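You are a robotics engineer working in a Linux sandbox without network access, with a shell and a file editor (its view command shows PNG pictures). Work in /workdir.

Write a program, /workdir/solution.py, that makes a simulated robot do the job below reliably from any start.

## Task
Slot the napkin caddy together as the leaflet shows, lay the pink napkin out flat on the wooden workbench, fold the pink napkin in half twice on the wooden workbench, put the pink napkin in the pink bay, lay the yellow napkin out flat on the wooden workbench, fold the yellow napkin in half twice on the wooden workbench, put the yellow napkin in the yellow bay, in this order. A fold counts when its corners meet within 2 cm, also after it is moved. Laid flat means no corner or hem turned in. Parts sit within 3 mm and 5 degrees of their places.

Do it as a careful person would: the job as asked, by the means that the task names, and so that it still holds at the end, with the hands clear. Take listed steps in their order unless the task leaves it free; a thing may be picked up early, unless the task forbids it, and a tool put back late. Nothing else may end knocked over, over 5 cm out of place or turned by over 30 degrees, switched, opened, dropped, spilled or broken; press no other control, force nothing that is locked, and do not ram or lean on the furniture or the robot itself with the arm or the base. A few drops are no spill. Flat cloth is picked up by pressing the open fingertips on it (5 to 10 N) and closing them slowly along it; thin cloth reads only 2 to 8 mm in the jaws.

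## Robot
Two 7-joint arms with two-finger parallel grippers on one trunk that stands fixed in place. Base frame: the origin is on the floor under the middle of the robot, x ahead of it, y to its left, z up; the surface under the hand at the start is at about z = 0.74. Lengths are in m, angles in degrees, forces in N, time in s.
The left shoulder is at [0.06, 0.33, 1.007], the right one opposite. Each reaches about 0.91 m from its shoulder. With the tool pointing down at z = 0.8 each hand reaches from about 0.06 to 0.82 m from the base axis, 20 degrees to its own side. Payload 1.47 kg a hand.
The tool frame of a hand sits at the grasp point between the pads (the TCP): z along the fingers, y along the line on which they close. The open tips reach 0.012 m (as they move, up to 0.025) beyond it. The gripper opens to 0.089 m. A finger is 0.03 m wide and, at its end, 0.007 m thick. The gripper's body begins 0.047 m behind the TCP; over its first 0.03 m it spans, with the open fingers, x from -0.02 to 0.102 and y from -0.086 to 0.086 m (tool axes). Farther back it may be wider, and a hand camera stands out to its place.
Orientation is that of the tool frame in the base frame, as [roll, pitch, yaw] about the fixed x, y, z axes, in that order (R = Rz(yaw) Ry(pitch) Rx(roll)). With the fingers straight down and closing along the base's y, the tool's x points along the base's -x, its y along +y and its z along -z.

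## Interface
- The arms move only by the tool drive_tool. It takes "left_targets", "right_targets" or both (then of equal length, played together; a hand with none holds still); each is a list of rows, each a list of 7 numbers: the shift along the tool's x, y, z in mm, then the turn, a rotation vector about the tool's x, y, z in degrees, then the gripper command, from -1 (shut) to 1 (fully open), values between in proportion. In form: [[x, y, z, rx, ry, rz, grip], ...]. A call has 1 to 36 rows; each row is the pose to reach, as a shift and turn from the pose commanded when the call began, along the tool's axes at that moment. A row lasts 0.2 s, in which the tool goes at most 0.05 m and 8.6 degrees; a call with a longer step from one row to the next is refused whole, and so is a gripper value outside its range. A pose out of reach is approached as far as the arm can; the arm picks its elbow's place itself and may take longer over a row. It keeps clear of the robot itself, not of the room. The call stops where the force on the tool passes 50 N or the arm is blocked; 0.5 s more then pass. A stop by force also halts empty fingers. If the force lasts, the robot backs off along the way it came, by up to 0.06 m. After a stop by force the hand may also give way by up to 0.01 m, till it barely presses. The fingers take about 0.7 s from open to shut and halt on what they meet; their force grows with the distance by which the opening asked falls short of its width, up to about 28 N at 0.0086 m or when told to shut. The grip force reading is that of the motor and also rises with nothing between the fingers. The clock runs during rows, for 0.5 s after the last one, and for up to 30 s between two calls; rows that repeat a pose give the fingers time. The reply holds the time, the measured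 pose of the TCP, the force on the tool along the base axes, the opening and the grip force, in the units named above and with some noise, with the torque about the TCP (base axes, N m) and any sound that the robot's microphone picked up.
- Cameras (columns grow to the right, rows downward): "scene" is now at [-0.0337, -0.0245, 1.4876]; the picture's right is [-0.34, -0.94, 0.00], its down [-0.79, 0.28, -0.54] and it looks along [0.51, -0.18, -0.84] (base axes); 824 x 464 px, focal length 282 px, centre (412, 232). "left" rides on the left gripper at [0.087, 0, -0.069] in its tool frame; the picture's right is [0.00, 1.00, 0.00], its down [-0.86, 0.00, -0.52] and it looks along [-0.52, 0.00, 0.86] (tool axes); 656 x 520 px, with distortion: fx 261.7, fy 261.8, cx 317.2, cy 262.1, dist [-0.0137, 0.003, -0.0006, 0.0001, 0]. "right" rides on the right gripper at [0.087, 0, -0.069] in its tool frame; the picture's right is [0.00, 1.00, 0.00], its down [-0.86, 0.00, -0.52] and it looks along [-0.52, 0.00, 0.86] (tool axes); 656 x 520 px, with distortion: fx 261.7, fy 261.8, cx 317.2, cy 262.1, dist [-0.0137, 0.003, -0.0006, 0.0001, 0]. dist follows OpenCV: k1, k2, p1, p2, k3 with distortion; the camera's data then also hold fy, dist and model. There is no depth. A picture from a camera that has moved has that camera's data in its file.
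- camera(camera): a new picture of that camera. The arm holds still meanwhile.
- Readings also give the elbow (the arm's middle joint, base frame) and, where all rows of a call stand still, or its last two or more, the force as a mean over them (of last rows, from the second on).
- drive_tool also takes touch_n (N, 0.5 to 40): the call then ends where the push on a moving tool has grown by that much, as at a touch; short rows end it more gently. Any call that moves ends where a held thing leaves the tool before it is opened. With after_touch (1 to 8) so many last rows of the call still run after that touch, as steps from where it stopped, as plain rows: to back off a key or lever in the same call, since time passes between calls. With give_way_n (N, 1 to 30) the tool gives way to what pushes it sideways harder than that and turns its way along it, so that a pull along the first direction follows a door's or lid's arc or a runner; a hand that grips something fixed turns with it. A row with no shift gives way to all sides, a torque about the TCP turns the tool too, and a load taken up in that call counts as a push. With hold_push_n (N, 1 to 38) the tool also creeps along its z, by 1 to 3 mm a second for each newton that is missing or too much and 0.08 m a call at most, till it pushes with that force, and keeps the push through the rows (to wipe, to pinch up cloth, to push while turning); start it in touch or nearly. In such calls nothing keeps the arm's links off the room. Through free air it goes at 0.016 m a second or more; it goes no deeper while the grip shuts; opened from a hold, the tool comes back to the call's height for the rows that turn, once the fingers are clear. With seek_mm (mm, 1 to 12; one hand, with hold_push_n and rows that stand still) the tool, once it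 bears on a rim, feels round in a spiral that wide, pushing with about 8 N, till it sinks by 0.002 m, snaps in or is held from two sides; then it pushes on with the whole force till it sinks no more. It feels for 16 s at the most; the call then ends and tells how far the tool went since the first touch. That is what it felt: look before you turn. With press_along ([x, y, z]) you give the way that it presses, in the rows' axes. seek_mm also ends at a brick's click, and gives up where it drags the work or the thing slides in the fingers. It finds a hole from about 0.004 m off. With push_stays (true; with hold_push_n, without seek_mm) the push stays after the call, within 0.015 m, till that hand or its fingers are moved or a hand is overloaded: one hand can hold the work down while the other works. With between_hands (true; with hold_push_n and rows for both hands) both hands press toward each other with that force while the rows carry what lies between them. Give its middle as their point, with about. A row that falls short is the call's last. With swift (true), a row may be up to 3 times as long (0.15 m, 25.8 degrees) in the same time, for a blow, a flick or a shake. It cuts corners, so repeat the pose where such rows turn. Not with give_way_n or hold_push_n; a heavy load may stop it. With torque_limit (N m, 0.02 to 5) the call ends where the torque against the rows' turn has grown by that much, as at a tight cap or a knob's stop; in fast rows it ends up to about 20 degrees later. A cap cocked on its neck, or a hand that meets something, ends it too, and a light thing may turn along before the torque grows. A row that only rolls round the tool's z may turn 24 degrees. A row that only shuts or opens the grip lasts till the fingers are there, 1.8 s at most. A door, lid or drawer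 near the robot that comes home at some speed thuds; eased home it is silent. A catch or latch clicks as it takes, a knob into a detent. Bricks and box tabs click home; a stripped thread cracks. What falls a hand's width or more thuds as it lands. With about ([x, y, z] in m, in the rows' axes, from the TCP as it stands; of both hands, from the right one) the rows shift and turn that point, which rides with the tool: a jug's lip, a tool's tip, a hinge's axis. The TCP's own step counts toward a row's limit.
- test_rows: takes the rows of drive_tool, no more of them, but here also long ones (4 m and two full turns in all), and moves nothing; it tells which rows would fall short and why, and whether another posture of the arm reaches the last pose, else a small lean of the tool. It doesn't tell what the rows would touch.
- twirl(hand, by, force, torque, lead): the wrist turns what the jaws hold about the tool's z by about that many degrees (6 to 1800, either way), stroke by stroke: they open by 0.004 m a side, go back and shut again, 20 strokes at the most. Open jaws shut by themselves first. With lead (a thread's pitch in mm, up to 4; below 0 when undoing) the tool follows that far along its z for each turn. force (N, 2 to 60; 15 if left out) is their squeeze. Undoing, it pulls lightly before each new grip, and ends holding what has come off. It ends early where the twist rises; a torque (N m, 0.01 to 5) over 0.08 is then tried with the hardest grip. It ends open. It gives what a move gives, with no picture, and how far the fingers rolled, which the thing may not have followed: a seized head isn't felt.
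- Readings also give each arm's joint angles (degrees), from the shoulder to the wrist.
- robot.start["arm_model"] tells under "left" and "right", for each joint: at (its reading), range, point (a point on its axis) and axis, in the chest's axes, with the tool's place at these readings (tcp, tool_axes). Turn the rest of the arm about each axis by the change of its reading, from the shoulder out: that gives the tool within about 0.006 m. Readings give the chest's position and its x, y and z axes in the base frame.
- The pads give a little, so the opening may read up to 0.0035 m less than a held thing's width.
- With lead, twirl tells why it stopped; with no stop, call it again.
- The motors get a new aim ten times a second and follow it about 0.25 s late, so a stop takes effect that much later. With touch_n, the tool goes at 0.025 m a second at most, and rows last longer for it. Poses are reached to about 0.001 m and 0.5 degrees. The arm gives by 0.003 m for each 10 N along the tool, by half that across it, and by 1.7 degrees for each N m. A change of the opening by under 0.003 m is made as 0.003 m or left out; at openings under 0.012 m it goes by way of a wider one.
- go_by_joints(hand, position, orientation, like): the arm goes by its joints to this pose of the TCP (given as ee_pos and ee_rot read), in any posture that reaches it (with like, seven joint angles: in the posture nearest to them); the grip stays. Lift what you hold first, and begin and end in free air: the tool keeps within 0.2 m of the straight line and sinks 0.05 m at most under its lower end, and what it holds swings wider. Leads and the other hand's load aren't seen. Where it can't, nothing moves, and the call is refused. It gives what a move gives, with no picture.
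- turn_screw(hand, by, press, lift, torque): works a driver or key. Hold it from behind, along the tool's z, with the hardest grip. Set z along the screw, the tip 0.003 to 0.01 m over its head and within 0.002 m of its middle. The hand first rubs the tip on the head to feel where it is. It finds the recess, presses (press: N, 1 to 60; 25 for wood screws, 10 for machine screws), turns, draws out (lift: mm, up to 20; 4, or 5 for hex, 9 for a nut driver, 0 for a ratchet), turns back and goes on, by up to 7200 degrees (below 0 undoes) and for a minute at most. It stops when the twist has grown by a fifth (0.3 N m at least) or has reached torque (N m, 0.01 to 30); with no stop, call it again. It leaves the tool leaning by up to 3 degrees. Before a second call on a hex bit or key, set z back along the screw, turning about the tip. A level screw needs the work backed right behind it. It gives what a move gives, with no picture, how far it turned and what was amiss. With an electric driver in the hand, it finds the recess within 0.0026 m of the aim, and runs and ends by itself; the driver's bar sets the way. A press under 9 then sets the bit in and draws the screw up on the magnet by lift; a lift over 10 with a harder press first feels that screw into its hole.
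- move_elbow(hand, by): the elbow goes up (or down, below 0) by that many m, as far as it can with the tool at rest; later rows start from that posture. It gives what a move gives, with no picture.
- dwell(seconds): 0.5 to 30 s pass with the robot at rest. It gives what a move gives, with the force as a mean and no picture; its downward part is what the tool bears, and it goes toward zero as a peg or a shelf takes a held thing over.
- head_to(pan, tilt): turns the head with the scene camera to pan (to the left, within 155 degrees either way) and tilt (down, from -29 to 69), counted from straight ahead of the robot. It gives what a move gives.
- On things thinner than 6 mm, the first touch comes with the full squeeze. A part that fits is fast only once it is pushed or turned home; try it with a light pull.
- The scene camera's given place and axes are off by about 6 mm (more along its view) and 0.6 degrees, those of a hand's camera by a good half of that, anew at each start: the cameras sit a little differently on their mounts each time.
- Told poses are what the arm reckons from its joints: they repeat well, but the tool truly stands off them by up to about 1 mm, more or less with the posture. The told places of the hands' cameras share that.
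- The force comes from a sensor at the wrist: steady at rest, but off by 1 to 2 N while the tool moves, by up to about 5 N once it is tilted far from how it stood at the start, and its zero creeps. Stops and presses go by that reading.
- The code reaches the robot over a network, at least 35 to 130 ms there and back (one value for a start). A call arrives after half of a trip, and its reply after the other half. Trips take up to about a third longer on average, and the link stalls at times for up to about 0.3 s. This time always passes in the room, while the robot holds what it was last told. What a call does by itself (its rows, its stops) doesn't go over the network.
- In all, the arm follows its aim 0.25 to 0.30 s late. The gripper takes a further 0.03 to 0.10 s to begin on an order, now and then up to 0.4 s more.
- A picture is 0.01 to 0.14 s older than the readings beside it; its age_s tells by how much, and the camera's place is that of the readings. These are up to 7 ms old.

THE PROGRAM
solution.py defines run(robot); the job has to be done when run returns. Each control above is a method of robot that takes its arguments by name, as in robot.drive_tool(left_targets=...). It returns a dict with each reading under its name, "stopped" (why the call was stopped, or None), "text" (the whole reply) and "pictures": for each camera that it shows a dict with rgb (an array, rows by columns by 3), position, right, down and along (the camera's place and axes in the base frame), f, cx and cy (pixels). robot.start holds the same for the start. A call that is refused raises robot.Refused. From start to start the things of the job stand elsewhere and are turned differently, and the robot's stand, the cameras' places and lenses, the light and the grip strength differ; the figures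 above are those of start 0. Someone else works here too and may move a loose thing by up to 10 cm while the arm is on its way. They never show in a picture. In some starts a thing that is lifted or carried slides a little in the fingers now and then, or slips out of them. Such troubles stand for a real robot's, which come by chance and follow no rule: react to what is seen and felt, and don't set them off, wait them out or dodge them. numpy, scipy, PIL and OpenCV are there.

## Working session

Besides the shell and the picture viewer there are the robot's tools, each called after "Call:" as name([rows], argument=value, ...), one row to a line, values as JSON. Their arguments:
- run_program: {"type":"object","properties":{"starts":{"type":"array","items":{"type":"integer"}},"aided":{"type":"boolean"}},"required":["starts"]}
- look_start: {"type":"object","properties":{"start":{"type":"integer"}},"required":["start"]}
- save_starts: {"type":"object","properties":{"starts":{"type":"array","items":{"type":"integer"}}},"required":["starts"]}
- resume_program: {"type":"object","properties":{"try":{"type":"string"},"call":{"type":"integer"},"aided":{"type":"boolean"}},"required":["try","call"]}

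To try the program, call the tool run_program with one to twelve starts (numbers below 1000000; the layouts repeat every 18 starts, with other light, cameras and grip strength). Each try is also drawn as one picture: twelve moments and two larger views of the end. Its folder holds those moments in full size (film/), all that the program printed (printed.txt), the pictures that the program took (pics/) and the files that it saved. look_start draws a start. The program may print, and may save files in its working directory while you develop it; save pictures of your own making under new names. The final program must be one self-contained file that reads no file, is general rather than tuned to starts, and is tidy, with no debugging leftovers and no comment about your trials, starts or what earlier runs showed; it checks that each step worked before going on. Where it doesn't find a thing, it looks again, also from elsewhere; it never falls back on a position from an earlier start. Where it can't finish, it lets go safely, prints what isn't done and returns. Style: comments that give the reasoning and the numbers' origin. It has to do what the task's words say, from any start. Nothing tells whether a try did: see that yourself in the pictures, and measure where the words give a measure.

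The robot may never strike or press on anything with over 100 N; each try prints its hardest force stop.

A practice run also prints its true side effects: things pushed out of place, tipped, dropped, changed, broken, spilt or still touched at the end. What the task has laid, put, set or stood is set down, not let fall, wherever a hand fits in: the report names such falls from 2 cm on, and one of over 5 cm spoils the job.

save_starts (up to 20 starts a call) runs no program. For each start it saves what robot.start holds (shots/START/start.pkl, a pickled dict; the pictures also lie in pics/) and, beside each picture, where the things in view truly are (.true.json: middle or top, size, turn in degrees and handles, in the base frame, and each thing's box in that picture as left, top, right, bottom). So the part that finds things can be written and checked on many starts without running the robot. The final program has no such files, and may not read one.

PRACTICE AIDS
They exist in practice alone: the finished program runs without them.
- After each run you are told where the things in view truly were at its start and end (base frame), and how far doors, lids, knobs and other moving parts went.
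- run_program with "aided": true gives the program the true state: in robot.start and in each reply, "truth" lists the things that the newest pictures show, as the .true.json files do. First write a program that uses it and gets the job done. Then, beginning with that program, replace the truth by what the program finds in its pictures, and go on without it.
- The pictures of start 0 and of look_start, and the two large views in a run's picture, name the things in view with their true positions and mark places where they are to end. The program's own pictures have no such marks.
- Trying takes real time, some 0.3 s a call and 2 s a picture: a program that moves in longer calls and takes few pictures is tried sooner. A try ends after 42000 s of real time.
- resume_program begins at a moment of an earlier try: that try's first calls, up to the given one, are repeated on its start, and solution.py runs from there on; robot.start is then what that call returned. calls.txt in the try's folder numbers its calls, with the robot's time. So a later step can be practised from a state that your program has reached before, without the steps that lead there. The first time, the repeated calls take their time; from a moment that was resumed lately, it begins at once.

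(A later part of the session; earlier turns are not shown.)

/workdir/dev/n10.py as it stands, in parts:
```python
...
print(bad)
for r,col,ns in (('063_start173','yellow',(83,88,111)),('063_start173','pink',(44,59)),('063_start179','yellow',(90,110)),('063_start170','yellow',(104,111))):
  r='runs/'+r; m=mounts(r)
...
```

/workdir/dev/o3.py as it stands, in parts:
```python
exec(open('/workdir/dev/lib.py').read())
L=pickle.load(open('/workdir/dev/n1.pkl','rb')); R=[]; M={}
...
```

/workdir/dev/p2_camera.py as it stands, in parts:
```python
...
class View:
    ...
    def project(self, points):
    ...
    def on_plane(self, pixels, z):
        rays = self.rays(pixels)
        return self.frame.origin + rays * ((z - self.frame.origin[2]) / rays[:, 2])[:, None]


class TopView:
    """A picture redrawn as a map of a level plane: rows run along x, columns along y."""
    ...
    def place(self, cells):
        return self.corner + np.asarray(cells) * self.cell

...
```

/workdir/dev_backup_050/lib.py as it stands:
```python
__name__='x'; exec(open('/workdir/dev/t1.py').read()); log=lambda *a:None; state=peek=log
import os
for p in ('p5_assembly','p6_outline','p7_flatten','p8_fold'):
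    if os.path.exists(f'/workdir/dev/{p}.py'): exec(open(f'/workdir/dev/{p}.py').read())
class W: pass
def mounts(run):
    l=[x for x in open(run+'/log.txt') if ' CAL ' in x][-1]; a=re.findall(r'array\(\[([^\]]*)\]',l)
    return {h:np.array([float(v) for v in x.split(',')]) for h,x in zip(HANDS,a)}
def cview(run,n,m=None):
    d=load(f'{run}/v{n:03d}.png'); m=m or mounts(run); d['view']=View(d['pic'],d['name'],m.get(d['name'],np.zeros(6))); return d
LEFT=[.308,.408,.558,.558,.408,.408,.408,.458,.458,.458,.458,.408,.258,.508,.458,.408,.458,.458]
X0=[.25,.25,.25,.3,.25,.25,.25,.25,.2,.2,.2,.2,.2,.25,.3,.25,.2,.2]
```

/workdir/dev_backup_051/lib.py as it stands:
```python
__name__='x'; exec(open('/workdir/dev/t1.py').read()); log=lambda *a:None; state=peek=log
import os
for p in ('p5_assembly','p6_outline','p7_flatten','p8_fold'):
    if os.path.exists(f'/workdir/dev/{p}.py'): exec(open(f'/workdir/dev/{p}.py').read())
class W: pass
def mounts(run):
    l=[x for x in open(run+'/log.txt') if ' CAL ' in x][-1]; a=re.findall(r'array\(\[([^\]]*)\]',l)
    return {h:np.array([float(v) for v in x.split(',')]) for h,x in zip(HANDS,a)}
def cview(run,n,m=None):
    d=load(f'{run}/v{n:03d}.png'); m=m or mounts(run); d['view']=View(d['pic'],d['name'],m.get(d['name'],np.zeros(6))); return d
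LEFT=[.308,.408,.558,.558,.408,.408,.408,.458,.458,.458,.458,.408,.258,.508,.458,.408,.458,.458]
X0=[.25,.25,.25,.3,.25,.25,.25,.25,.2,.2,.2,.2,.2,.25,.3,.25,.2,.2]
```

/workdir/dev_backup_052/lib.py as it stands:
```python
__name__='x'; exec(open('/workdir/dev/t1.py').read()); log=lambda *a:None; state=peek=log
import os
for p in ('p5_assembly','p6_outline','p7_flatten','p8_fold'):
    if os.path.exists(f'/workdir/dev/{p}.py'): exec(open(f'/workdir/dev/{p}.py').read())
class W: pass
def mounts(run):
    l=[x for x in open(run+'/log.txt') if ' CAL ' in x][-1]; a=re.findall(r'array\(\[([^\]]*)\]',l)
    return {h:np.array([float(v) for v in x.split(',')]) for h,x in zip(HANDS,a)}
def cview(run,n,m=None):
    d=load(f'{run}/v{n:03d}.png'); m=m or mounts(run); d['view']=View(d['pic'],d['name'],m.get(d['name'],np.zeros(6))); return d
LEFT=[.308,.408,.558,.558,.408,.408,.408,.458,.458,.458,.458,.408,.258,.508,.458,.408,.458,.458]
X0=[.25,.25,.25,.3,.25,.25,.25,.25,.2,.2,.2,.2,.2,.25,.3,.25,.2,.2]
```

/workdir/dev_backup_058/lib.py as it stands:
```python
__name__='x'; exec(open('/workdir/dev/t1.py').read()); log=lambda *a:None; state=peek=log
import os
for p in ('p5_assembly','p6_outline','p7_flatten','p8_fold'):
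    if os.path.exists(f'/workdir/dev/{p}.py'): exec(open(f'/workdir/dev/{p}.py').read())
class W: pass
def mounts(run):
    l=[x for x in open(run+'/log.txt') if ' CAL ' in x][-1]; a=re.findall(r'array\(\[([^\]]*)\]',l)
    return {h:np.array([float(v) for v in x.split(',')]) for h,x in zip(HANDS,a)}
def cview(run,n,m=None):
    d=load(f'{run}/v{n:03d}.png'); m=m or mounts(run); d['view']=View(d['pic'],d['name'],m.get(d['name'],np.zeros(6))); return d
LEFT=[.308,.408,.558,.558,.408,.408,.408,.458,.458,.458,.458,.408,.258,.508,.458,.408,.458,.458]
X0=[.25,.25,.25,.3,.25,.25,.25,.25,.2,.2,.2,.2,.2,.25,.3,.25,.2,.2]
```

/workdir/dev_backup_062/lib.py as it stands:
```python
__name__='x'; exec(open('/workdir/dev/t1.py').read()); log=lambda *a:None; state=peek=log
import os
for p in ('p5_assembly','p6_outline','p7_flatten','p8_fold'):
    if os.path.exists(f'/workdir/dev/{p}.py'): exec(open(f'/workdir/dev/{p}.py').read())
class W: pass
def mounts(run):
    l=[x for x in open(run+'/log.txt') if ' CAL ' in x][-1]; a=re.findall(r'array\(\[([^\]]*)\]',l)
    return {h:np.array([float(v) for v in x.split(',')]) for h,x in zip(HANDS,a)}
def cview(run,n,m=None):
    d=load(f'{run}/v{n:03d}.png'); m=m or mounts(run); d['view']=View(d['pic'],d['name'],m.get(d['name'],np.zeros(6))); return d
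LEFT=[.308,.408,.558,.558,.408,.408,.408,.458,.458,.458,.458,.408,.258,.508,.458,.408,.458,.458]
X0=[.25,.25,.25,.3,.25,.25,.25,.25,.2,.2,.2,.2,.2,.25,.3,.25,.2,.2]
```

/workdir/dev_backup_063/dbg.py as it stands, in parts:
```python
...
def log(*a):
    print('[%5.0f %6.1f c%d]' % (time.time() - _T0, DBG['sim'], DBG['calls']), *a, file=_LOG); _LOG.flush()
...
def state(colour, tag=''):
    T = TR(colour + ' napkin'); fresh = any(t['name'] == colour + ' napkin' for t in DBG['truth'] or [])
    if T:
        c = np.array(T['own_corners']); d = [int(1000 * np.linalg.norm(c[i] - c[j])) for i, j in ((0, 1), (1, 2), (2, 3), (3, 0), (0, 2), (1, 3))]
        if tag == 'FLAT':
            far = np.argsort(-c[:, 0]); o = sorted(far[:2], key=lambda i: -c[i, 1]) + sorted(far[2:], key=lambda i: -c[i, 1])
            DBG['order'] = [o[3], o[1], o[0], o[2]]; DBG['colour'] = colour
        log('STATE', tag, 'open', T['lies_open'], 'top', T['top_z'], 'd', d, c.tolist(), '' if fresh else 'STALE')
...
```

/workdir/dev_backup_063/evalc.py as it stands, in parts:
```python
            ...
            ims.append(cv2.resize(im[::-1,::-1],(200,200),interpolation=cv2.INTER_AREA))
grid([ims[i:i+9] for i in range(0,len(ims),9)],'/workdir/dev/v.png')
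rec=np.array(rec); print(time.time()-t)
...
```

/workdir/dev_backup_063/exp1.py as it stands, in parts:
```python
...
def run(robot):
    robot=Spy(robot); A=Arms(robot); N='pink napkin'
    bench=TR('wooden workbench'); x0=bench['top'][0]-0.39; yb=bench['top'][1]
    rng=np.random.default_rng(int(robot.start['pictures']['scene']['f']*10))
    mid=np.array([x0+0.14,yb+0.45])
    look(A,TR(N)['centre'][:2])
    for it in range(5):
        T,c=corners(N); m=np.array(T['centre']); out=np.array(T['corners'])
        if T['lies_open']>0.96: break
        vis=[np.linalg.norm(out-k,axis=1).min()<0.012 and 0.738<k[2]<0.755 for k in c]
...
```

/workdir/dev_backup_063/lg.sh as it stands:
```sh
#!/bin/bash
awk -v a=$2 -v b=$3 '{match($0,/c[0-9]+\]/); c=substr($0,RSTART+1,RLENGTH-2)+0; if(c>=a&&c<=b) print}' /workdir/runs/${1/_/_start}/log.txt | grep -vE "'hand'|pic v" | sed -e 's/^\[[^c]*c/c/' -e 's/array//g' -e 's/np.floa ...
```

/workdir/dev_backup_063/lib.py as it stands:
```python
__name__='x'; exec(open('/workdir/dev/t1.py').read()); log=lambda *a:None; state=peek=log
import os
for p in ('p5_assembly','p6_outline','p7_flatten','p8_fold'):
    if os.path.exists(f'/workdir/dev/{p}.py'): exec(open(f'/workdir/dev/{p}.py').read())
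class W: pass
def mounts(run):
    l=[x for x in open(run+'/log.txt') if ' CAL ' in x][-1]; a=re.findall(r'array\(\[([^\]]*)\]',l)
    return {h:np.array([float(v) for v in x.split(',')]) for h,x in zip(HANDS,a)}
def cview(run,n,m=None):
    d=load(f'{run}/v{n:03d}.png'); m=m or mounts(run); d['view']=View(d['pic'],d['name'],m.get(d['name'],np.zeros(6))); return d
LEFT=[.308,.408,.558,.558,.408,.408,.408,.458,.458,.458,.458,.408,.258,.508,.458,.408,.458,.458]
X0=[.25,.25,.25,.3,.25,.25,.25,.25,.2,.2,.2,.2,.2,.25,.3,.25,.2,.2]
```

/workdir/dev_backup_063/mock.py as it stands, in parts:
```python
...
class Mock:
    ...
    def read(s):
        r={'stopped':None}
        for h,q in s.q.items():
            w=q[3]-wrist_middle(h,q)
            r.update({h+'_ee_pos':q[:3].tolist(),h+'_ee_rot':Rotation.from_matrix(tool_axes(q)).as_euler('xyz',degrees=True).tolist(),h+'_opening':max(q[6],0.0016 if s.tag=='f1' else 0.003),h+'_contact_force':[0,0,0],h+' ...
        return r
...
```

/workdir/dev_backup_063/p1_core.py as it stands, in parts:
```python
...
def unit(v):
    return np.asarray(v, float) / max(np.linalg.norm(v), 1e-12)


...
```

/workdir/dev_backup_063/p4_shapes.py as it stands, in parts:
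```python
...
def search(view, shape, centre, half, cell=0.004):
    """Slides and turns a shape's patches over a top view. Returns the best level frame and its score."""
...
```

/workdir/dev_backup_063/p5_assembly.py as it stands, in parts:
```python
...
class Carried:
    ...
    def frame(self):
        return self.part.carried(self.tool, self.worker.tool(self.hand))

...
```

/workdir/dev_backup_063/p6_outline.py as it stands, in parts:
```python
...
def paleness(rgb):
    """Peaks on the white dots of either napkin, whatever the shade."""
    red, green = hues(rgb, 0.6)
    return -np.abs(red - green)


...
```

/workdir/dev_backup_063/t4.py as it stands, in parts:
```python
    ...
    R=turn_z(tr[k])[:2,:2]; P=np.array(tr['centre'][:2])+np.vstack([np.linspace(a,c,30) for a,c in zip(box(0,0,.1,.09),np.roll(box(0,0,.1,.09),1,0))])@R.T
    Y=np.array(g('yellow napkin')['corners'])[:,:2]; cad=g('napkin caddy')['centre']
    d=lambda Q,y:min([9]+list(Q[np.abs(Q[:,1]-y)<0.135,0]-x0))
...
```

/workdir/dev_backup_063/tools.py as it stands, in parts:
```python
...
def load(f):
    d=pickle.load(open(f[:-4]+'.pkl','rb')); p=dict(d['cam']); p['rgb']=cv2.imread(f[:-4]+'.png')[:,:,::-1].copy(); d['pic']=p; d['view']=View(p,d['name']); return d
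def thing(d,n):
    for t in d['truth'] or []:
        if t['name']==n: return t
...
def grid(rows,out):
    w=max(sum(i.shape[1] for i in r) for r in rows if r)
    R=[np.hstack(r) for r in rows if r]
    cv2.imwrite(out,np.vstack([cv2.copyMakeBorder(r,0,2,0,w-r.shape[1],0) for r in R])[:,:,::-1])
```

```bash
cd /workdir; cat > dev/o5.py <<'EOF'
import re,glob,sys,ast
import numpy as np
R=[]
for f in sorted(sum((glob.glob(a+'/log.txt') for a in sys.argv[1:]),[])):
    L=open(f).read().split('\n'); tp={}; crimp=5; flips=0
    for i,l in enumerate(L):
        m=re.search(r'TP (\w+) v\d+ \w+ D (\S+) BAC (\S+) (\S+) (\S+) sp (\d+)',l)
        if m: tp[m[1]]=m.groups()[1:]
        if 'NOTE crimp' in l: crimp=l.split()[-1]
        if ' TWO FLIP' in l: flips+=1
        m=re.search(r'STATE (FLAT|FOLD2|INBAY) .*(\[\[.*\]\])',l)
        if not m: continue
        c=np.array(ast.literal_eval(m[2]))
        if m[1]=='FLAT':
            far=np.argsort(-c[:,0]); o=sorted(far[:2],key=lambda i:-c[i,1])+sorted(far[2:],key=lambda i:-c[i,1]); order=[o[3],o[1],o[0],o[2]]; z0=(c[order,2]*1000-741).round().astype(int).tolist(); first=True; tp={}; fl=flips; flips=0; continue
        c=c[order]*1000; sp=max(np.linalg.norm(a-b) for a in c for b in c); s2=max(np.linalg.norm((a-b)[:2]) for a in c for b in c)
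        if m[1]=='FOLD2' or not first: continue
        first=False
        R.append((z0[0]>2,round(c[0,2]-748),'%s %s cr%s fl%d D0=%d bayz %s %.0f/%.0f'%(f[5:8],f[14:17],crimp,fl,z0[0],(c[:,2]-748).round().astype(int).tolist(),sp,s2),' | '.join(k+' '+' '.join(tp[k][:4:3])+' sp'+tp[k][4] for k in ('face','lifted','upright','laid') if k in tp)))
for r in sorted(R): print(*r[2:])
EOF
python3 dev/o5.py 'runs/056*' 'runs/058*' 'runs/063*'
```

```text
056 132 cr30 fl2 D0=0 bayz [3, 1, 2, 1] 13/13 face -15,-1,10 1,1,7 sp12 | lifted -16,0,9 1,1,9 sp12 | upright -39,34,9 -11,-38,4 sp40 | laid -54,-4,4 2,-12,14 sp19
056 132 cr5 fl1 D0=0 bayz [3, 2, 1, 1] 9/9 face -14,-1,10 -4,2,11 sp12 | lifted -14,-1,9 -4,1,13 sp14 | upright -56,16,12 9,-26,0 sp28 | laid -56,10,10 6,-15,1 sp16
063 168 cr5 fl1 D0=0 bayz [6, 5, 1, 1] 11/10 face -18,-1,10 5,1,-3 sp6 | lifted -18,-1,9 5,2,-1 sp5 | upright -56,15,8 -7,-12,10 sp17 | laid -58,10,8 -7,-14,9 sp18
056 138 cr30 fl2 D0=0 bayz [7, 8, 2, 1] 13/13 face -21,-1,11 7,1,7 sp15 | lifted -21,-1,11 7,2,8 sp13 | upright -52,18,4 7,-39,11 sp41 | laid -53,2,0 -2,-11,15 sp19
058 167 cr5 fl6 D0=2 bayz [7, 5, 5, 1] 8/7 face -16,-1,11 1,2,5 sp7 | lifted -16,0,10 1,1,7 sp7 | upright -42,30,9 -6,-31,4 sp32 | laid -53,5,8 2,-15,6 sp17
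056 133 cr5 fl3 D0=0 bayz [8, 3, 1, 1] 12/11 face -19,-1,9 2,2,9 sp9 | lifted -19,-1,8 2,1,11 sp11 | upright -60,10,6 18,-32,9 sp38 | laid -57,-2,5 9,-21,18 sp29
056 134 cr30 fl1 D0=0 bayz [9, 4, 1, 1] 15/12 face -10,-1,14 -12,1,-2 sp13 | lifted -10,0,12 -12,1,0 sp12 | upright -51,12,16 -4,-18,-9 sp21 | laid -53,3,14 -4,-13,-5 sp14
056 136 cr30 fl2 D0=2 bayz [9, 2, 1, 1] 40/40 face -15,-2,10 1,2,5 sp32 | lifted -15,-1,9 1,2,5 sp33 | upright -54,15,11 7,-38,4 sp39 | laid -52,2,6 -6,-15,9 sp37
056 139 cr5 fl2 D0=2 bayz [9, 5, 2, 1] 9/7 face -14,-1,9 -4,2,8 sp10 | lifted -14,-1,8 -4,2,11 sp12 | upright -52,23,10 7,-41,3 sp42 | laid -54,1,6 -1,-12,8 sp14
058 162 cr5 fl3 D0=0 bayz [9, 5, 5, 4] 11/10 face -14,-1,11 -3,1,4 sp5 | lifted -14,0,9 -3,1,6 sp7 | upright -59,3,12 6,-13,-1 sp14 | laid -59,1,11 7,-7,-1 sp10
063 177 cr5 fl2 D0=0 bayz [10, 4, 1, 1] 17/15 face -19,0,11 7,2,-2 sp7 | lifted -19,-1,11 7,2,0 sp7 | upright -42,30,6 -2,-54,17 sp57 | laid -47,13,6 -13,-23,15 sp31
056 143 cr30 fl5 D0=0 bayz [12, 6, 3, 1] 13/7 face -15,-1,13 -3,2,2 sp5 | lifted -16,-1,12 -3,2,5 sp8 | upright -53,11,12 2,-22,1 sp22 | laid -51,4,9 -3,-21,8 sp22
058 157 cr5 fl3 D0=0 bayz [12, 7, 1, 1] 13/7 face -17,-1,12 0,2,7 sp8 | lifted -17,0,11 -1,1,9 sp10 | upright -58,5,8 18,-22,2 sp28 | laid -55,3,8 13,-24,11 sp29
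058 156 cr5 fl5 D0=0 bayz [13, 5, 1, 1] 21/19 face -16,-1,23 -2,3,-14 sp15 | lifted -16,-1,21 -1,2,-10 sp13 | upright -43,8,12 -1,-36,-2 sp36 | laid -42,6,11 -16,-17,2 sp24
058 157 cr5 fl3 D0=0 bayz [13, 6, 1, 2] 17/16 face -13,-1,10 -4,2,6 sp12 | lifted -12,-1,9 -5,2,8 sp12 | upright -45,27,13 -5,-28,-1 sp28 | laid -51,-1,10 -4,-7,4 sp15
063 170 cr5 fl2 D0=0 bayz [14, 2, 1, 1] 16/12 face -19,-1,10 6,1,3 sp7 | lifted -19,-1,10 6,1,4 sp7 | upright -54,14,7 5,-31,14 sp34 | laid -52,2,5 0,-18,19 sp26
063 171 cr5 fl11 D0=0 bayz [14, 12, 4, 1] 16/9 face -18,0,14 6,1,1 sp6 | lifted -18,0,14 6,1,2 sp8 | upright -49,17,9 -2,-26,11 sp28 | laid -50,6,5 -3,-18,17 sp25
063 174 cr5 fl2 D0=0 bayz [14, 3, 2, 1] 14/6 face -19,-1,16 9,2,-5 sp10 | lifted -19,0,14 8,1,-2 sp8 | upright -49,19,8 -4,-21,10 sp24 | laid -53,6,7 -1,-16,13 sp21
063 176 cr5 fl3 D0=0 bayz [14, 14, 2, 1] 19/13 face -19,-1,9 3,2,-1 sp4 | lifted -19,-1,8 4,1,2 sp5 | upright -39,31,7 -19,-31,6 sp37 | laid -45,17,1 -17,-24,14 sp32
063 177 cr5 fl2 D0=0 bayz [14, 7, 6, 5] 13/13 face -13,-1,11 -3,2,-1 sp8 | lifted -13,-1,9 -3,1,1 sp7 | upright -39,31,13 -16,-23,1 sp28 | laid -52,2,10 -9,-7,7 sp15
063 178 cr5 fl2 D0=0 bayz [14, 8, 4, 0] 16/9 face -18,-1,10 6,2,5 sp8 | lifted -17,-1,9 6,2,6 sp9 | upright -49,22,8 0,-36,13 sp38 | laid -54,3,5 5,-19,24 sp31
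056 133 cr30 fl2 D0=0 bayz [15, 4, 3, 1] 14/9 face -16,-1,9 0,1,7 sp9 | lifted -17,0,7 0,1,9 sp10 | upright -49,26,10 -1,-35,2 sp35 | laid -57,3,6 3,-15,8 sp17
056 134 cr5 fl3 D0=0 bayz [15, 12, 1, 1] 17/9 face -16,-1,18 8,2,3 sp12 | lifted -17,-1,17 8,2,4 sp11 | upright -52,9,12 6,-18,11 sp23 | laid -48,8,10 -2,-14,11 sp18
063 172 cr5 fl7 D0=0 bayz [16, 6, 2, 1] 20/14 face -20,0,15 3,2,-1 sp5 | lifted -20,-2,14 3,2,1 sp4 | upright -38,26,8 -13,-23,4 sp27 | laid -40,15,7 -18,-23,6 sp29
058 167 cr5 fl3 D0=0 bayz [20, 6, 1, 1] 24/17 face -11,-1,26 3,2,-20 sp26 | lifted -11,0,25 3,2,-18 sp23 | upright -54,2,17 17,-37,6 sp41 | laid -46,7,9 -17,-21,18 sp32
063 175 cr5 fl2 D0=0 bayz [21, 8, 1, 1] 27/17 face -19,-1,9 8,2,-4 sp9 | lifted -20,0,8 8,1,-1 sp8 | upright -48,27,8 4,-57,17 sp60 | laid -49,16,8 -13,-33,18 sp40
056 140 cr5 fl1 D0=7 bayz [3, 2, 1, 1] 10/10 face -17,-1,14 -2,2,9 sp14 | lifted -16,0,13 -3,1,10 sp14 | upright -50,9,9 4,-10,0 sp14 | laid -50,1,7 4,-8,4 sp12
063 176 cr5 fl3 D0=6 bayz [3, 2, 1, 1] 9/9 face -17,-1,8 5,2,-1 sp7 | lifted -16,-1,6 5,1,2 sp7 | upright -58,10,9 -2,-14,8 sp16 | laid -58,-3,6 -3,-6,12 sp14
058 156 cr5 fl1 D0=14 bayz [4, 2, 1, 1] 9/9 face -20,-1,10 5,1,4 sp9 | lifted -19,-1,10 5,1,6 sp10 | upright -57,2,9 6,-17,6 sp20 | laid -50,-3,3 -5,-13,13 sp19
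058 158 cr5 fl2 D0=6 bayz [4, 3, 1, 1] 10/10 face -20,0,10 15,1,3 sp15 | lifted -19,-1,9 14,1,5 sp15 | upright -55,19,7 3,-27,15 sp31 | laid -55,-7,7 1,-6,19 sp20
063 178 cr5 fl1 D0=8 bayz [4, 3, 2, 1] 13/13 face -17,-1,11 5,2,-1 sp7 | lifted -16,0,10 5,1,1 sp8 | upright -54,8,11 1,-21,10 sp23 | laid -51,3,8 -5,-19,16 sp26
058 159 cr5 fl1 D0=6 bayz [5, 4, 1, 1] 12/12 face -17,-1,14 -1,2,2 sp8 | lifted -17,-1,12 -1,2,5 sp9 | upright -38,31,13 -14,-32,0 sp35 | laid -49,-3,12 -7,-9,4 sp15
058 160 cr5 fl1 D0=8 bayz [5, 2, 3, 2] 8/8 face -16,-1,13 3,1,1 sp6 | lifted -17,-1,11 3,2,5 sp6 | upright -52,20,14 -3,-20,3 sp21 | laid -53,2,9 -6,-11,8 sp15
063 168 cr5 fl2 D0=4 bayz [5, 4, 1, 1] 12/12 face -15,-1,9 2,2,2 sp8 | lifted -14,-1,8 2,1,4 sp9 | upright -59,-3,10 34,-34,13 sp52 | laid -52,-3,6 -7,-9,13 sp17
063 178 cr5 fl1 D0=4 bayz [5, 3, 3, 1] 19/19 face -19,-1,13 10,2,-4 sp12 | lifted -20,-1,14 11,1,-3 sp12 | upright -54,11,8 -6,-14,12 sp19 | laid -52,1,6 -10,-10,17 sp23
056 139 cr30 fl3 D0=9 bayz [6, 2, 2, 1] 17/17 face -11,-1,7 -9,2,14 sp17 | lifted -11,0,6 -9,1,15 sp18 | upright -62,-2,14 10,-6,-7 sp14 | laid -59,-7,13 8,-5,-4 sp14
056 140 cr30 fl2 D0=3 bayz [7, 8, 2, 1] 10/8 face -19,0,17 -1,1,3 sp15 | lifted -20,-1,16 -1,1,5 sp11 | upright -50,4,8 7,-18,1 sp26 | laid -47,2,6 -7,-11,6 sp15
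058 160 cr5 fl3 D0=7 bayz [7, 6, 2, 1] 8/6 face -17,-1,11 6,2,0 sp8 | lifted -18,0,10 6,1,3 sp9 | upright -58,-7,9 9,-13,8 sp18 | laid -57,-6,8 0,-9,12 sp15
058 165 cr5 fl7 D0=5 bayz [7, 6, 3, 0] 14/12 face -20,-1,8 12,2,2 sp12 | lifted -19,-1,7 12,2,4 sp13 | upright -58,-7,8 31,-27,19 sp45 | laid -55,-1,4 0,-14,25 sp29
063 176 cr5 fl1 D0=8 bayz [7, 6, 1, 1] 10/8 face -18,0,10 4,1,8 sp12 | lifted -17,0,8 4,1,11 sp14 | upright -53,15,7 3,-15,9 sp20 | laid -53,3,5 2,-14,13 sp19
063 178 cr5 fl7 D0=5 bayz [7, 7, 5, 1] 19/18 face -18,-1,13 6,1,-6 sp9 | lifted -18,-1,12 5,2,-3 sp8 | upright -55,7,10 -2,-21,8 sp23 | laid -51,7,8 -11,-21,17 sp29
056 136 cr5 fl8 D0=4 bayz [8, 1, 1, 1] 13/11 face -12,-1,7 -6,2,11 sp13 | lifted -11,-1,6 -6,2,13 sp14 | upright -60,-4,14 16,-13,-5 sp21 | laid -59,-6,13 9,-8,-2 sp12
063 174 cr5 fl1 D0=12 bayz [8, 9, 3, 1] 16/14 face -17,0,13 3,1,-5 sp6 | lifted -18,-1,12 3,2,-2 sp5 | upright -53,-2,13 -2,-15,1 sp16 | laid -50,2,8 -11,-14,9 sp20
063 179 cr5 fl3 D0=6 bayz [8, 8, 4, 1] 11/9 face -17,-1,12 0,1,-6 sp7 | lifted -17,0,11 0,1,-3 sp5 | upright -57,10,13 9,-36,0 sp37 | laid -55,6,10 -7,-17,4 sp19
058 158 cr5 fl6 D0=5 bayz [9, 3, 1, 1] 10/10 face -15,-1,12 1,2,2 sp5 | lifted -15,-1,10 1,1,4 sp6 | upright -54,3,14 2,-15,3 sp15 | laid -49,5,13 -7,-17,8 sp20
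058 162 cr5 fl4 D0=8 bayz [9, 8, 1, 1] 9/5 face -17,-1,15 2,1,2 sp6 | lifted -17,-1,13 3,2,5 sp6 | upright -54,7,7 2,-13,8 sp15 | laid -52,-2,5 1,-12,12 sp17
058 165 cr5 fl1 D0=4 bayz [9, 6, 1, 1] 10/8 face -16,-1,8 4,2,8 sp11 | lifted -16,-1,7 4,2,11 sp13 | upright -59,2,10 31,-32,11 sp46 | laid -57,-1,7 12,-20,17 sp29
058 159 cr5 fl4 D0=3 bayz [10, 9, 1, 1] 12/9 face -19,-1,13 3,2,12 sp15 | lifted -19,-1,12 3,1,11 sp13 | upright -53,18,7 11,-28,6 sp32 | laid -55,0,5 12,-15,13 sp24
063 169 cr5 fl6 D0=4 bayz [10, 6, 4, 1] 16/13 face -14,0,12 -3,1,-3 sp5 | lifted -14,0,11 -3,1,-1 sp6 | upright -55,1,23 15,-29,-7 sp33 | laid -50,10,20 -10,-23,-1 sp25
063 171 cr5 fl10 D0=3 bayz [10, 11, 2, 1] 14/11 face -20,-1,13 1,2,0 sp12 | lifted -19,-1,12 0,2,2 sp12 | upright -46,29,6 -4,-43,6 sp44 | laid -51,-2,3 -2,-16,16 sp23
063 179 cr5 fl3 D0=10 bayz [10, 4, 1, 4] 15/14 face -14,-1,8 -2,2,-4 sp6 | lifted -13,-1,6 -3,2,0 sp7 | upright -49,23,12 -7,-6,2 sp10 | laid -48,12,8 -20,-22,8 sp31
063 175 cr5 fl5 D0=6 bayz [11, 4, 4, 3] 10/6 face -16,-1,12 -1,2,-4 sp7 | lifted -17,-1,11 -1,2,-2 sp6 | upright -34,35,13 -25,-28,1 sp38 | laid -53,11,8 -7,-16,6 sp19
063 173 cr5 fl2 D0=5 bayz [13, 9, 3, 1] 14/7 face -16,0,10 0,1,-3 sp5 | lifted -16,-1,9 0,2,0 sp4 | upright -34,35,14 -22,-39,-1 sp45 | laid -50,15,11 -10,-25,4 sp27
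```

```bash
cd /workdir; cat > dev/o6.py <<'EOF'
exec(open('/workdir/dev/lib.py').read())
ims=[]
for r,n in (('063_start175',69),('058_start167',101),('063_start172',201),('058_start156',127),('063_start176',76),('063_start170',88),('063_start178',210),('063_start168',68),('063_start176',150),('063_start173',78)):
    r='/workdir/runs/'+r; d=cview(r,n); 
    Ts=[t for t in (thing(d,'pink napkin'),thing(d,'yellow napkin')) if t]; T=min(Ts,key=lambda t:np.linalg.norm(np.array(t['centre'][:2])-d['view'].frame.xy))
    c=np.array(T['own_corners']); mid=c.mean(0); px=350
    top=TopView(d['view'],mid[:2],0.04,0.755,0.08/px); im=top.rgb[::-1,::-1].copy()
    for p in c:
        q=d['view'].on_plane(d['view'].project(p)[None],0.755)[0]; u=tuple(int(x) for x in (px-(q[:2]-top.corner)/top.cell)[::-1])
        cv2.circle(im,u,2,(0,0,255),-1); cv2.putText(im,'%d'%round(p[2]*1000-748),u,0,0.4,(0,0,255),1)
    cv2.putText(im,r[-3:]+' v%d'%n,(2,px-4),0,0.5,(0,255,0),1); ims.append(im)
grid([ims[:5],ims[5:]],'/workdir/dev/v.png')
EOF
python3 dev/o6.py
```

```text
(no output)
```

View /workdir/dev/v.png

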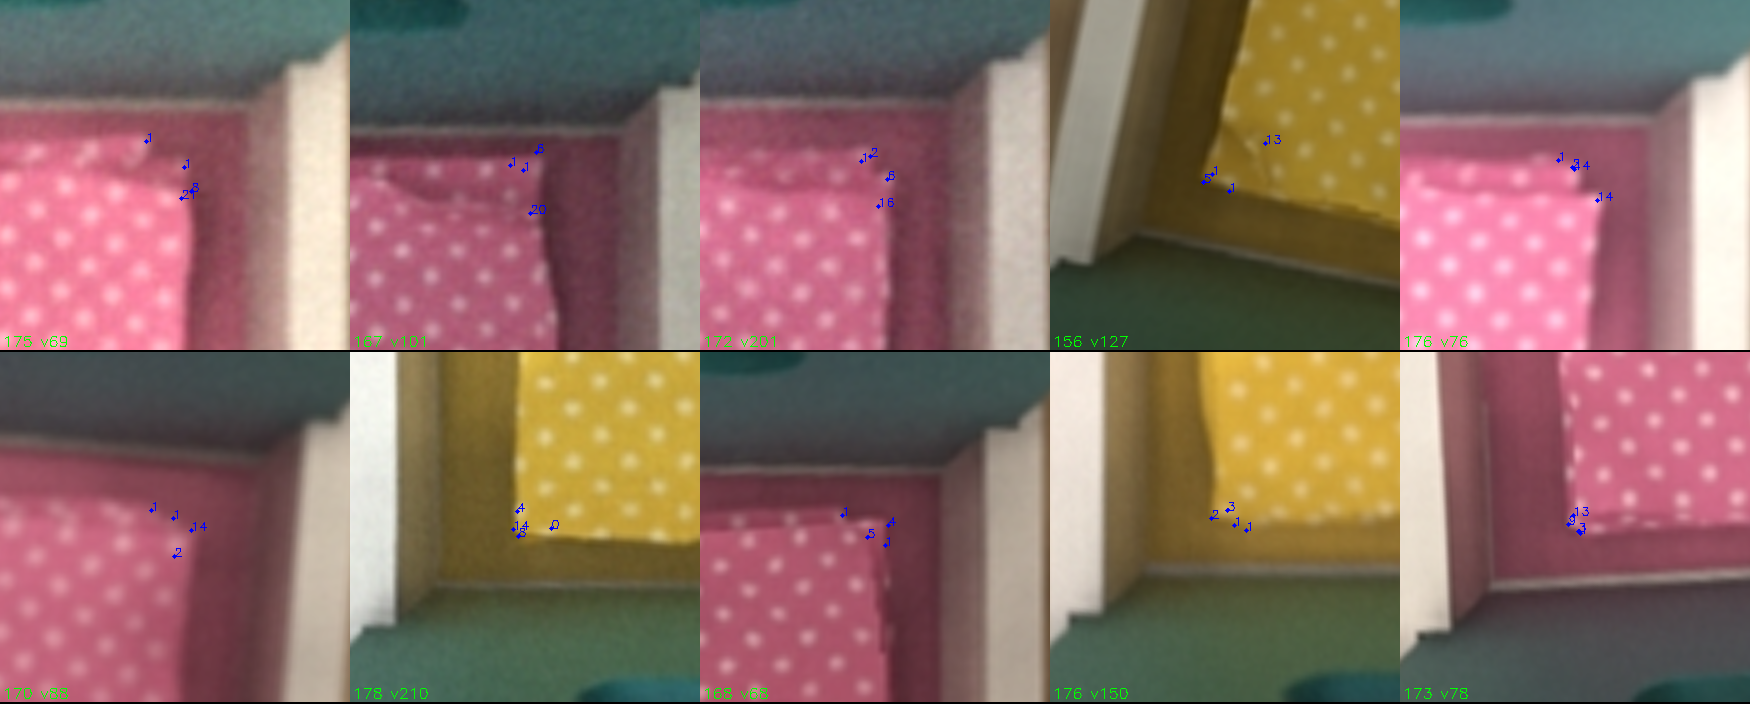

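```bash
cd /workdir; cat > dev/o7.py <<'EOF'
exec(open('/workdir/dev/lib.py').read())
def dots_in(view, place, z):
    top = TopView(view, place, 0.04, z, 0.0005)
    pale = ndimage.white_tophat(ndimage.gaussian_filter(paleness(top.rgb), 1.5), size=13)
    labels, count = ndimage.label((pale > 0.06) & (pale > 0.6 * ndimage.maximum_filter(pale, 7)) & top.seen)
    sizes = np.bincount(labels.ravel())
    kept = [k for k in range(1, count + 1) if 8 < sizes[k] < 120]
    return top.place(np.reshape(ndimage.center_of_mass(pale, labels, kept), (-1, 2)))
def heights(views, place, floor):
    a, b = (dots_in(v, place, floor) for v in views)
    base = views[1].frame.xy - views[0].frame.xy; H = views[0].frame.origin[2] - floor
    d = a[:, None] - b[None]
    along, across = d @ unit(base), d @ [-unit(base)[1], unit(base)[0]]
    h = -H * along / (np.linalg.norm(base) - along)
    ok = (np.abs(across) < 0.0006) & (h > -0.003) & (h < 0.022)
    i, j = np.nonzero(ok)
    return a[i], h[i, j]
L=pickle.load(open('/workdir/dev/n1.pkl','rb')); R=[]; M={}
for r,col,n,ph,t,m in L:
    if ph!='iron': continue
    r='/workdir/'+r; M.setdefault(r,mounts(r)); d=cview(r,n,M[r]); T=thing(d,col+' napkin')
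    if T is None: continue
    c=np.array(T['own_corners']); far=np.argsort(-c[:,0]); o=sorted(far[:2],key=lambda i:-c[i,1])+sorted(far[2:],key=lambda i:-c[i,1])
    for k in range(4):
        views=[cview(r,n+1+2*(k%2)+q,M[r])['view'] for q in (0,1)]
        p,h=heights(views,c[o[k],:2],0.741); dist=np.linalg.norm(p-c[o[k],:2],axis=1); s=np.sort(h[dist<0.03])[::-1]*1000
        R.append((t[k],m[k],len(s),s[:3].round(1).tolist()))
for x in sorted(R): print(x)
EOF
python3 dev/o7.py | awk 'NR%3==0'
```

```text
(0, -4, 14, [16.9, 15.9, -0.2])
(0, -2, 7, [18.3, 14.1, -0.5])
(0, -2, 9, [21.1, 17.5, 16.7])
(0, -2, 11, [21.9, 18.4, 15.7])
(0, -2, 14, [21.4, 21.4, 20.9])
(0, -2, 19, [21.1, 20.9, 20.7])
(0, -1, 4, [18.6, -2.6, -2.7])
(0, -1, 5, [14.1, -1.8, -1.8])
(0, -1, 6, [18.7, -0.4, -0.6])
(0, -1, 9, [21.2, 17.6, 17.1])
(0, -1, 12, [20.9, 20.6, 20.0])
(0, -1, 13, [20.6, 20.2, 17.8])
(0, -1, 16, [21.5, 20.4, 20.0])
(0, 0, 4, [-1.8, -1.8, -2.4])
(0, 0, 6, [19.2, 18.5, 17.5])
(0, 0, 8, [17.5, 17.4, -0.4])
(0, 0, 11, [21.6, 20.9, 20.2])
(0, 0, 13, [21.3, 20.9, 20.2])
(0, 1, 5, [-1.5, -2.1, -2.4])
(0, 1, 19, [21.7, 21.5, 21.5])
(0, 2, 20, [21.2, 20.9, 20.8])
(0, 4, 8, [20.7, -1.1, -1.5])
(1, 0, 11, [20.6, 19.9, 19.2])
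(1, 2, 7, [16.9, 16.0, -0.6])
(2, 1, 10, [21.6, 20.8, 20.4])
(2, 3, 10, [20.0, 19.2, 18.9])
(3, 1, 0, [])
(3, 2, 13, [19.8, 18.7, 17.9])
(3, 3, 7, [20.9, 20.1, 18.2])
(3, 4, 10, [21.7, 21.2, 20.4])
(4, 2, 11, [20.7, 20.3, 19.1])
(4, 4, 9, [-0.1, -0.3, -0.4])
(4, 4, 9, [21.7, 21.7, 20.4])
(4, 5, 16, [21.9, 21.1, 21.1])
(5, 3, 9, [16.4, 16.0, 15.5])
(5, 4, 9, [19.8, 17.7, -1.1])
(5, 4, 16, [20.8, 18.4, 18.3])
(5, 5, 10, [21.7, 21.4, 19.6])
(6, 4, 18, [20.3, 20.2, 20.2])
(6, 6, 1, [-1.3])
(7, 6, 7, [17.5, 17.3, 16.9])
(7, 6, 12, [21.8, 20.5, 20.0])
(7, 7, 5, [-1.4, -2.2, -2.6])
(7, 9, 12, [20.5, 20.4, 20.4])
(8, 6, 10, [18.3, 17.9, 17.8])
(8, 7, 12, [21.1, 20.6, 20.5])
(8, 7, 13, [21.1, 20.8, 20.0])
(8, 9, 14, [20.5, 19.5, 17.4])
(9, 6, 12, [20.7, 19.5, 19.1])
(9, 6, 17, [22.0, 21.8, 21.6])
(9, 7, 10, [21.9, 20.7, 0.3])
(9, 7, 14, [21.1, 21.1, 20.7])
(9, 7, 18, [21.9, 21.9, 21.6])
(9, 8, 8, [20.8, 20.5, 20.0])
(9, 8, 13, [20.8, 20.1, 16.4])
(9, 8, 16, [20.5, 20.4, 20.4])
(9, 9, 8, [0.1, -0.0, -0.1])
(9, 9, 14, [22.0, 21.9, 21.8])
(10, 7, 14, [21.6, 21.4, 21.2])
(10, 8, 16, [21.8, 21.7, 21.6])
(10, 9, 10, [20.5, 0.3, 0.3])
(10, 9, 14, [19.3, -0.6, -1.2])
(10, 10, 9, [-0.9, -1.1, -1.6])
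(10, 10, 14, [21.7, 20.6, 20.5])
(11, 7, 14, [21.8, 21.3, 20.5])
(11, 9, 10, [21.0, -0.1, -0.2])
(11, 11, 12, [19.9, 18.3, 18.0])
(12, 9, 15, [21.9, 21.6, 21.5])
(13, 11, 15, [21.2, 20.7, 19.7])
(15, 13, 21, [21.4, 21.3, 21.3])
```

```bash
cd /workdir; sed -i 's|h = -H \* along / (np.linalg.norm(base) - along)|h = H * along / (np.linalg.norm(base) + along)|; s|(h < 0.022)|(h < 0.017)|; s|(h > -0.003)|(h > -0.002)|' dev/o7.py; python3 dev/o7.py | awk 'NR%3==0'
```

```text
(0, -4, 14, [3.4, 3.2, 2.9])
(0, -2, 9, [3.8, 3.5, 3.0])
(0, -2, 10, [3.3, 3.2, 2.5])
(0, -2, 11, [-0.4, -0.8, -0.8])
(0, -2, 11, [6.2, 5.1, 4.3])
(0, -2, 15, [16.0, 3.0, 3.0])
(0, -1, 7, [7.6, 7.5, 7.1])
(0, -1, 9, [5.7, 5.1, 4.6])
(0, -1, 10, [4.7, 4.6, 4.3])
(0, -1, 11, [6.4, 4.3, 4.0])
(0, -1, 12, [1.9, 1.2, 1.0])
(0, -1, 12, [6.4, 5.8, 5.6])
(0, -1, 14, [5.6, 4.9, 4.9])
(0, 0, 9, [4.5, 4.2, 3.7])
(0, 0, 10, [5.4, 5.3, 4.8])
(0, 0, 11, [3.0, 2.9, 2.6])
(0, 0, 11, [5.6, 4.7, 4.4])
(0, 0, 12, [3.8, 3.8, 3.0])
(0, 1, 1, [0.6])
(0, 1, 12, [3.0, 1.9, 1.7])
(0, 2, 12, [14.3, 5.9, 5.7])
(0, 4, 15, [15.8, 7.1, 5.8])
(1, 0, 8, [7.5, 1.6, 1.2])
(1, 2, 11, [9.7, 4.2, 4.2])
(2, 1, 10, [6.2, 5.5, 3.2])
(2, 3, 10, [4.4, 3.8, 3.3])
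(3, 1, 0, [])
(3, 2, 11, [3.8, 3.7, 3.4])
(3, 3, 10, [6.3, 6.0, 5.3])
(3, 4, 11, [6.5, 4.5, 4.5])
(4, 2, 10, [4.6, 3.2, 2.9])
(4, 4, 10, [3.9, 3.6, 3.4])
(4, 4, 13, [13.9, 8.4, 5.7])
(4, 5, 17, [7.1, 6.5, 6.3])
(5, 3, 13, [5.2, 4.8, 4.8])
(5, 4, 10, [5.1, 4.6, 2.9])
(5, 4, 14, [4.3, 3.9, 2.5])
(5, 5, 13, [5.8, 4.4, 4.3])
(6, 4, 13, [7.5, 4.5, 3.0])
(6, 6, 1, [1.3])
(7, 6, 9, [9.7, 5.9, 4.1])
(7, 6, 14, [4.4, 4.1, 3.8])
(7, 7, 11, [4.9, 4.8, 4.8])
(7, 9, 13, [9.6, 9.6, 6.3])
(8, 6, 13, [8.5, 5.5, 5.3])
(8, 7, 12, [5.3, 2.0, 1.5])
(8, 7, 13, [7.5, 5.3, 4.5])
(8, 9, 13, [9.3, 8.6, 4.6])
(9, 6, 12, [5.5, 2.3, 1.7])
(9, 6, 13, [2.5, 2.2, 2.1])
(9, 7, 11, [7.8, 7.5, 5.0])
(9, 7, 12, [7.0, 6.7, 3.4])
(9, 7, 13, [9.2, 9.0, 5.3])
(9, 8, 11, [8.7, 8.2, 5.1])
(9, 8, 12, [7.2, 6.8, 3.1])
(9, 8, 12, [10.1, 9.4, 5.7])
(9, 9, 12, [7.9, 7.8, 7.3])
(9, 9, 13, [9.2, 9.2, 9.1])
(10, 7, 14, [8.1, 7.7, 4.9])
(10, 8, 12, [6.7, 6.6, 2.7])
(10, 9, 11, [9.4, 9.4, 5.4])
(10, 9, 14, [8.3, 7.6, 5.2])
(10, 10, 11, [8.9, 8.7, 5.5])
(10, 10, 13, [10.2, 10.0, 6.0])
(11, 7, 13, [6.0, 4.6, 3.6])
(11, 9, 14, [7.1, 3.9, 2.8])
(11, 11, 14, [8.0, 7.6, 5.8])
(12, 9, 13, [8.1, 7.7, 3.2])
(13, 11, 13, [6.6, 5.5, 5.2])
(15, 13, 16, [10.9, 6.4, 6.2])
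```

```bash
cd /workdir; cat > dev/o8.py <<'EOF'
import re,glob,sys,ast
import numpy as np
R=[];Q=[]
for f in sorted(sum((glob.glob(a+'/log.txt') for a in sys.argv[1:]),[])):
    for l in open(f):
        m=re.search(r'STATE (FLAT|FOLD2|INBAY) .*top ([\d.]+) .*(\[\[.*\]\])',l)
        if not m: continue
        c=np.array(ast.literal_eval(m[3]))*1000
        if m[1]=='FLAT': first=True; continue
        sp=max(np.linalg.norm(a-b) for a in c for b in c); s2=max(np.linalg.norm((a-b)[:2]) for a in c for b in c)
        if m[1]=='FOLD2': Q.append((round(float(m[2])*1000-741),round(c[:,2].max()-741),round(sp),round(s2))); continue
        if first: R.append((round(float(m[2])*1000-748),round(c[:,2].max()-748),round(sp),round(s2)))
        first=False
print('bay (top, corner z, 3D, 2D)',sorted(R)); print('bench',sorted(Q))
EOF
python3 dev/o8.py 'runs/056*' 'runs/058*' 'runs/063*'
```

```text
bay (top, corner z, 3D, 2D) [(15, 8, 11, 9), (15, 9, 9, 5), (15, 12, 13, 7), (15, 13, 14, 7), (15, 13, 21, 19), (15, 14, 16, 12), (15, 15, 14, 9), (15, 15, 17, 9), (16, 3, 9, 9), (16, 4, 10, 10), (16, 6, 11, 10), (16, 6, 17, 17), (16, 7, 14, 12), (16, 8, 13, 11), (16, 9, 11, 10), (16, 10, 17, 15), (16, 11, 14, 11), (16, 14, 14, 6), (16, 14, 19, 13), (16, 16, 20, 14), (17, 5, 12, 12), (17, 7, 8, 7), (17, 9, 40, 40), (18, 3, 9, 9), (18, 5, 8, 8), (18, 7, 8, 6), (19, 3, 10, 10), (19, 5, 12, 12), (19, 9, 9, 7), (19, 9, 15, 12), (19, 10, 16, 13), (20, 11, 10, 6), (20, 12, 13, 7), (20, 14, 16, 9), (20, 20, 24, 17), (21, 8, 13, 13), (21, 21, 27, 17), (22, 4, 9, 9), (22, 8, 10, 8), (22, 9, 10, 10), (22, 10, 12, 9), (22, 13, 17, 16), (22, 14, 13, 13), (22, 14, 16, 9), (23, 5, 19, 19), (23, 10, 15, 14), (24, 9, 10, 8), (24, 9, 16, 14), (25, 4, 13, 13), (25, 7, 10, 8), (26, 3, 13, 13), (28, 7, 19,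 18), (29, 8, 12, 11)]
bench [(11, 10, 12, 6), (12, 7, 8, 4), (12, 12, 13, 11), (13, 7, 10, 7), (13, 10, 12, 9), (14, 11, 16, 11), (14, 12, 12, 4), (14, 14, 17, 10), (15, 5, 9, 9), (15, 6, 17, 16), (15, 7, 11, 8), (15, 9, 11, 9), (15, 10, 16, 13), (15, 11, 11, 5), (15, 11, 17, 15), (15, 12, 13, 5), (16, 5, 6, 4), (16, 5, 9, 7), (16, 6, 9, 8), (16, 11, 7, 6), (16, 16, 17, 9), (17, 4, 8, 8), (17, 5, 9, 9), (17, 16, 13, 10), (18, 4, 14, 13), (18, 6, 9, 9), (18, 8, 11, 9), (18, 12, 17, 16), (18, 14, 12, 4), (18, 15, 16, 6), (19, 3, 12, 11), (19, 6, 6, 6), (19, 6, 17, 16), (19, 10, 14, 13), (19, 16, 19, 15), (20, 2, 5, 4), (20, 7, 8, 5), (20, 9, 18, 17), (20, 14, 17, 10), (20, 15, 17, 14), (20, 15, 35, 35), (20, 16, 20, 12), (20, 17, 21, 15), (20, 19, 26, 18), (21, 5, 10, 10), (21, 5, 13, 13), (21, 6, 7, 6), (22, 3, 16, 15), (22, 14, 11, 5), (22, 18, 20, 11), (22, 18, 21, 11), (24, 6, 13, 13), (24, 15, 18, 14), (24, 15, 20, 13), (25, 15, 25, 22), (27, 9, 21, 21)]
```

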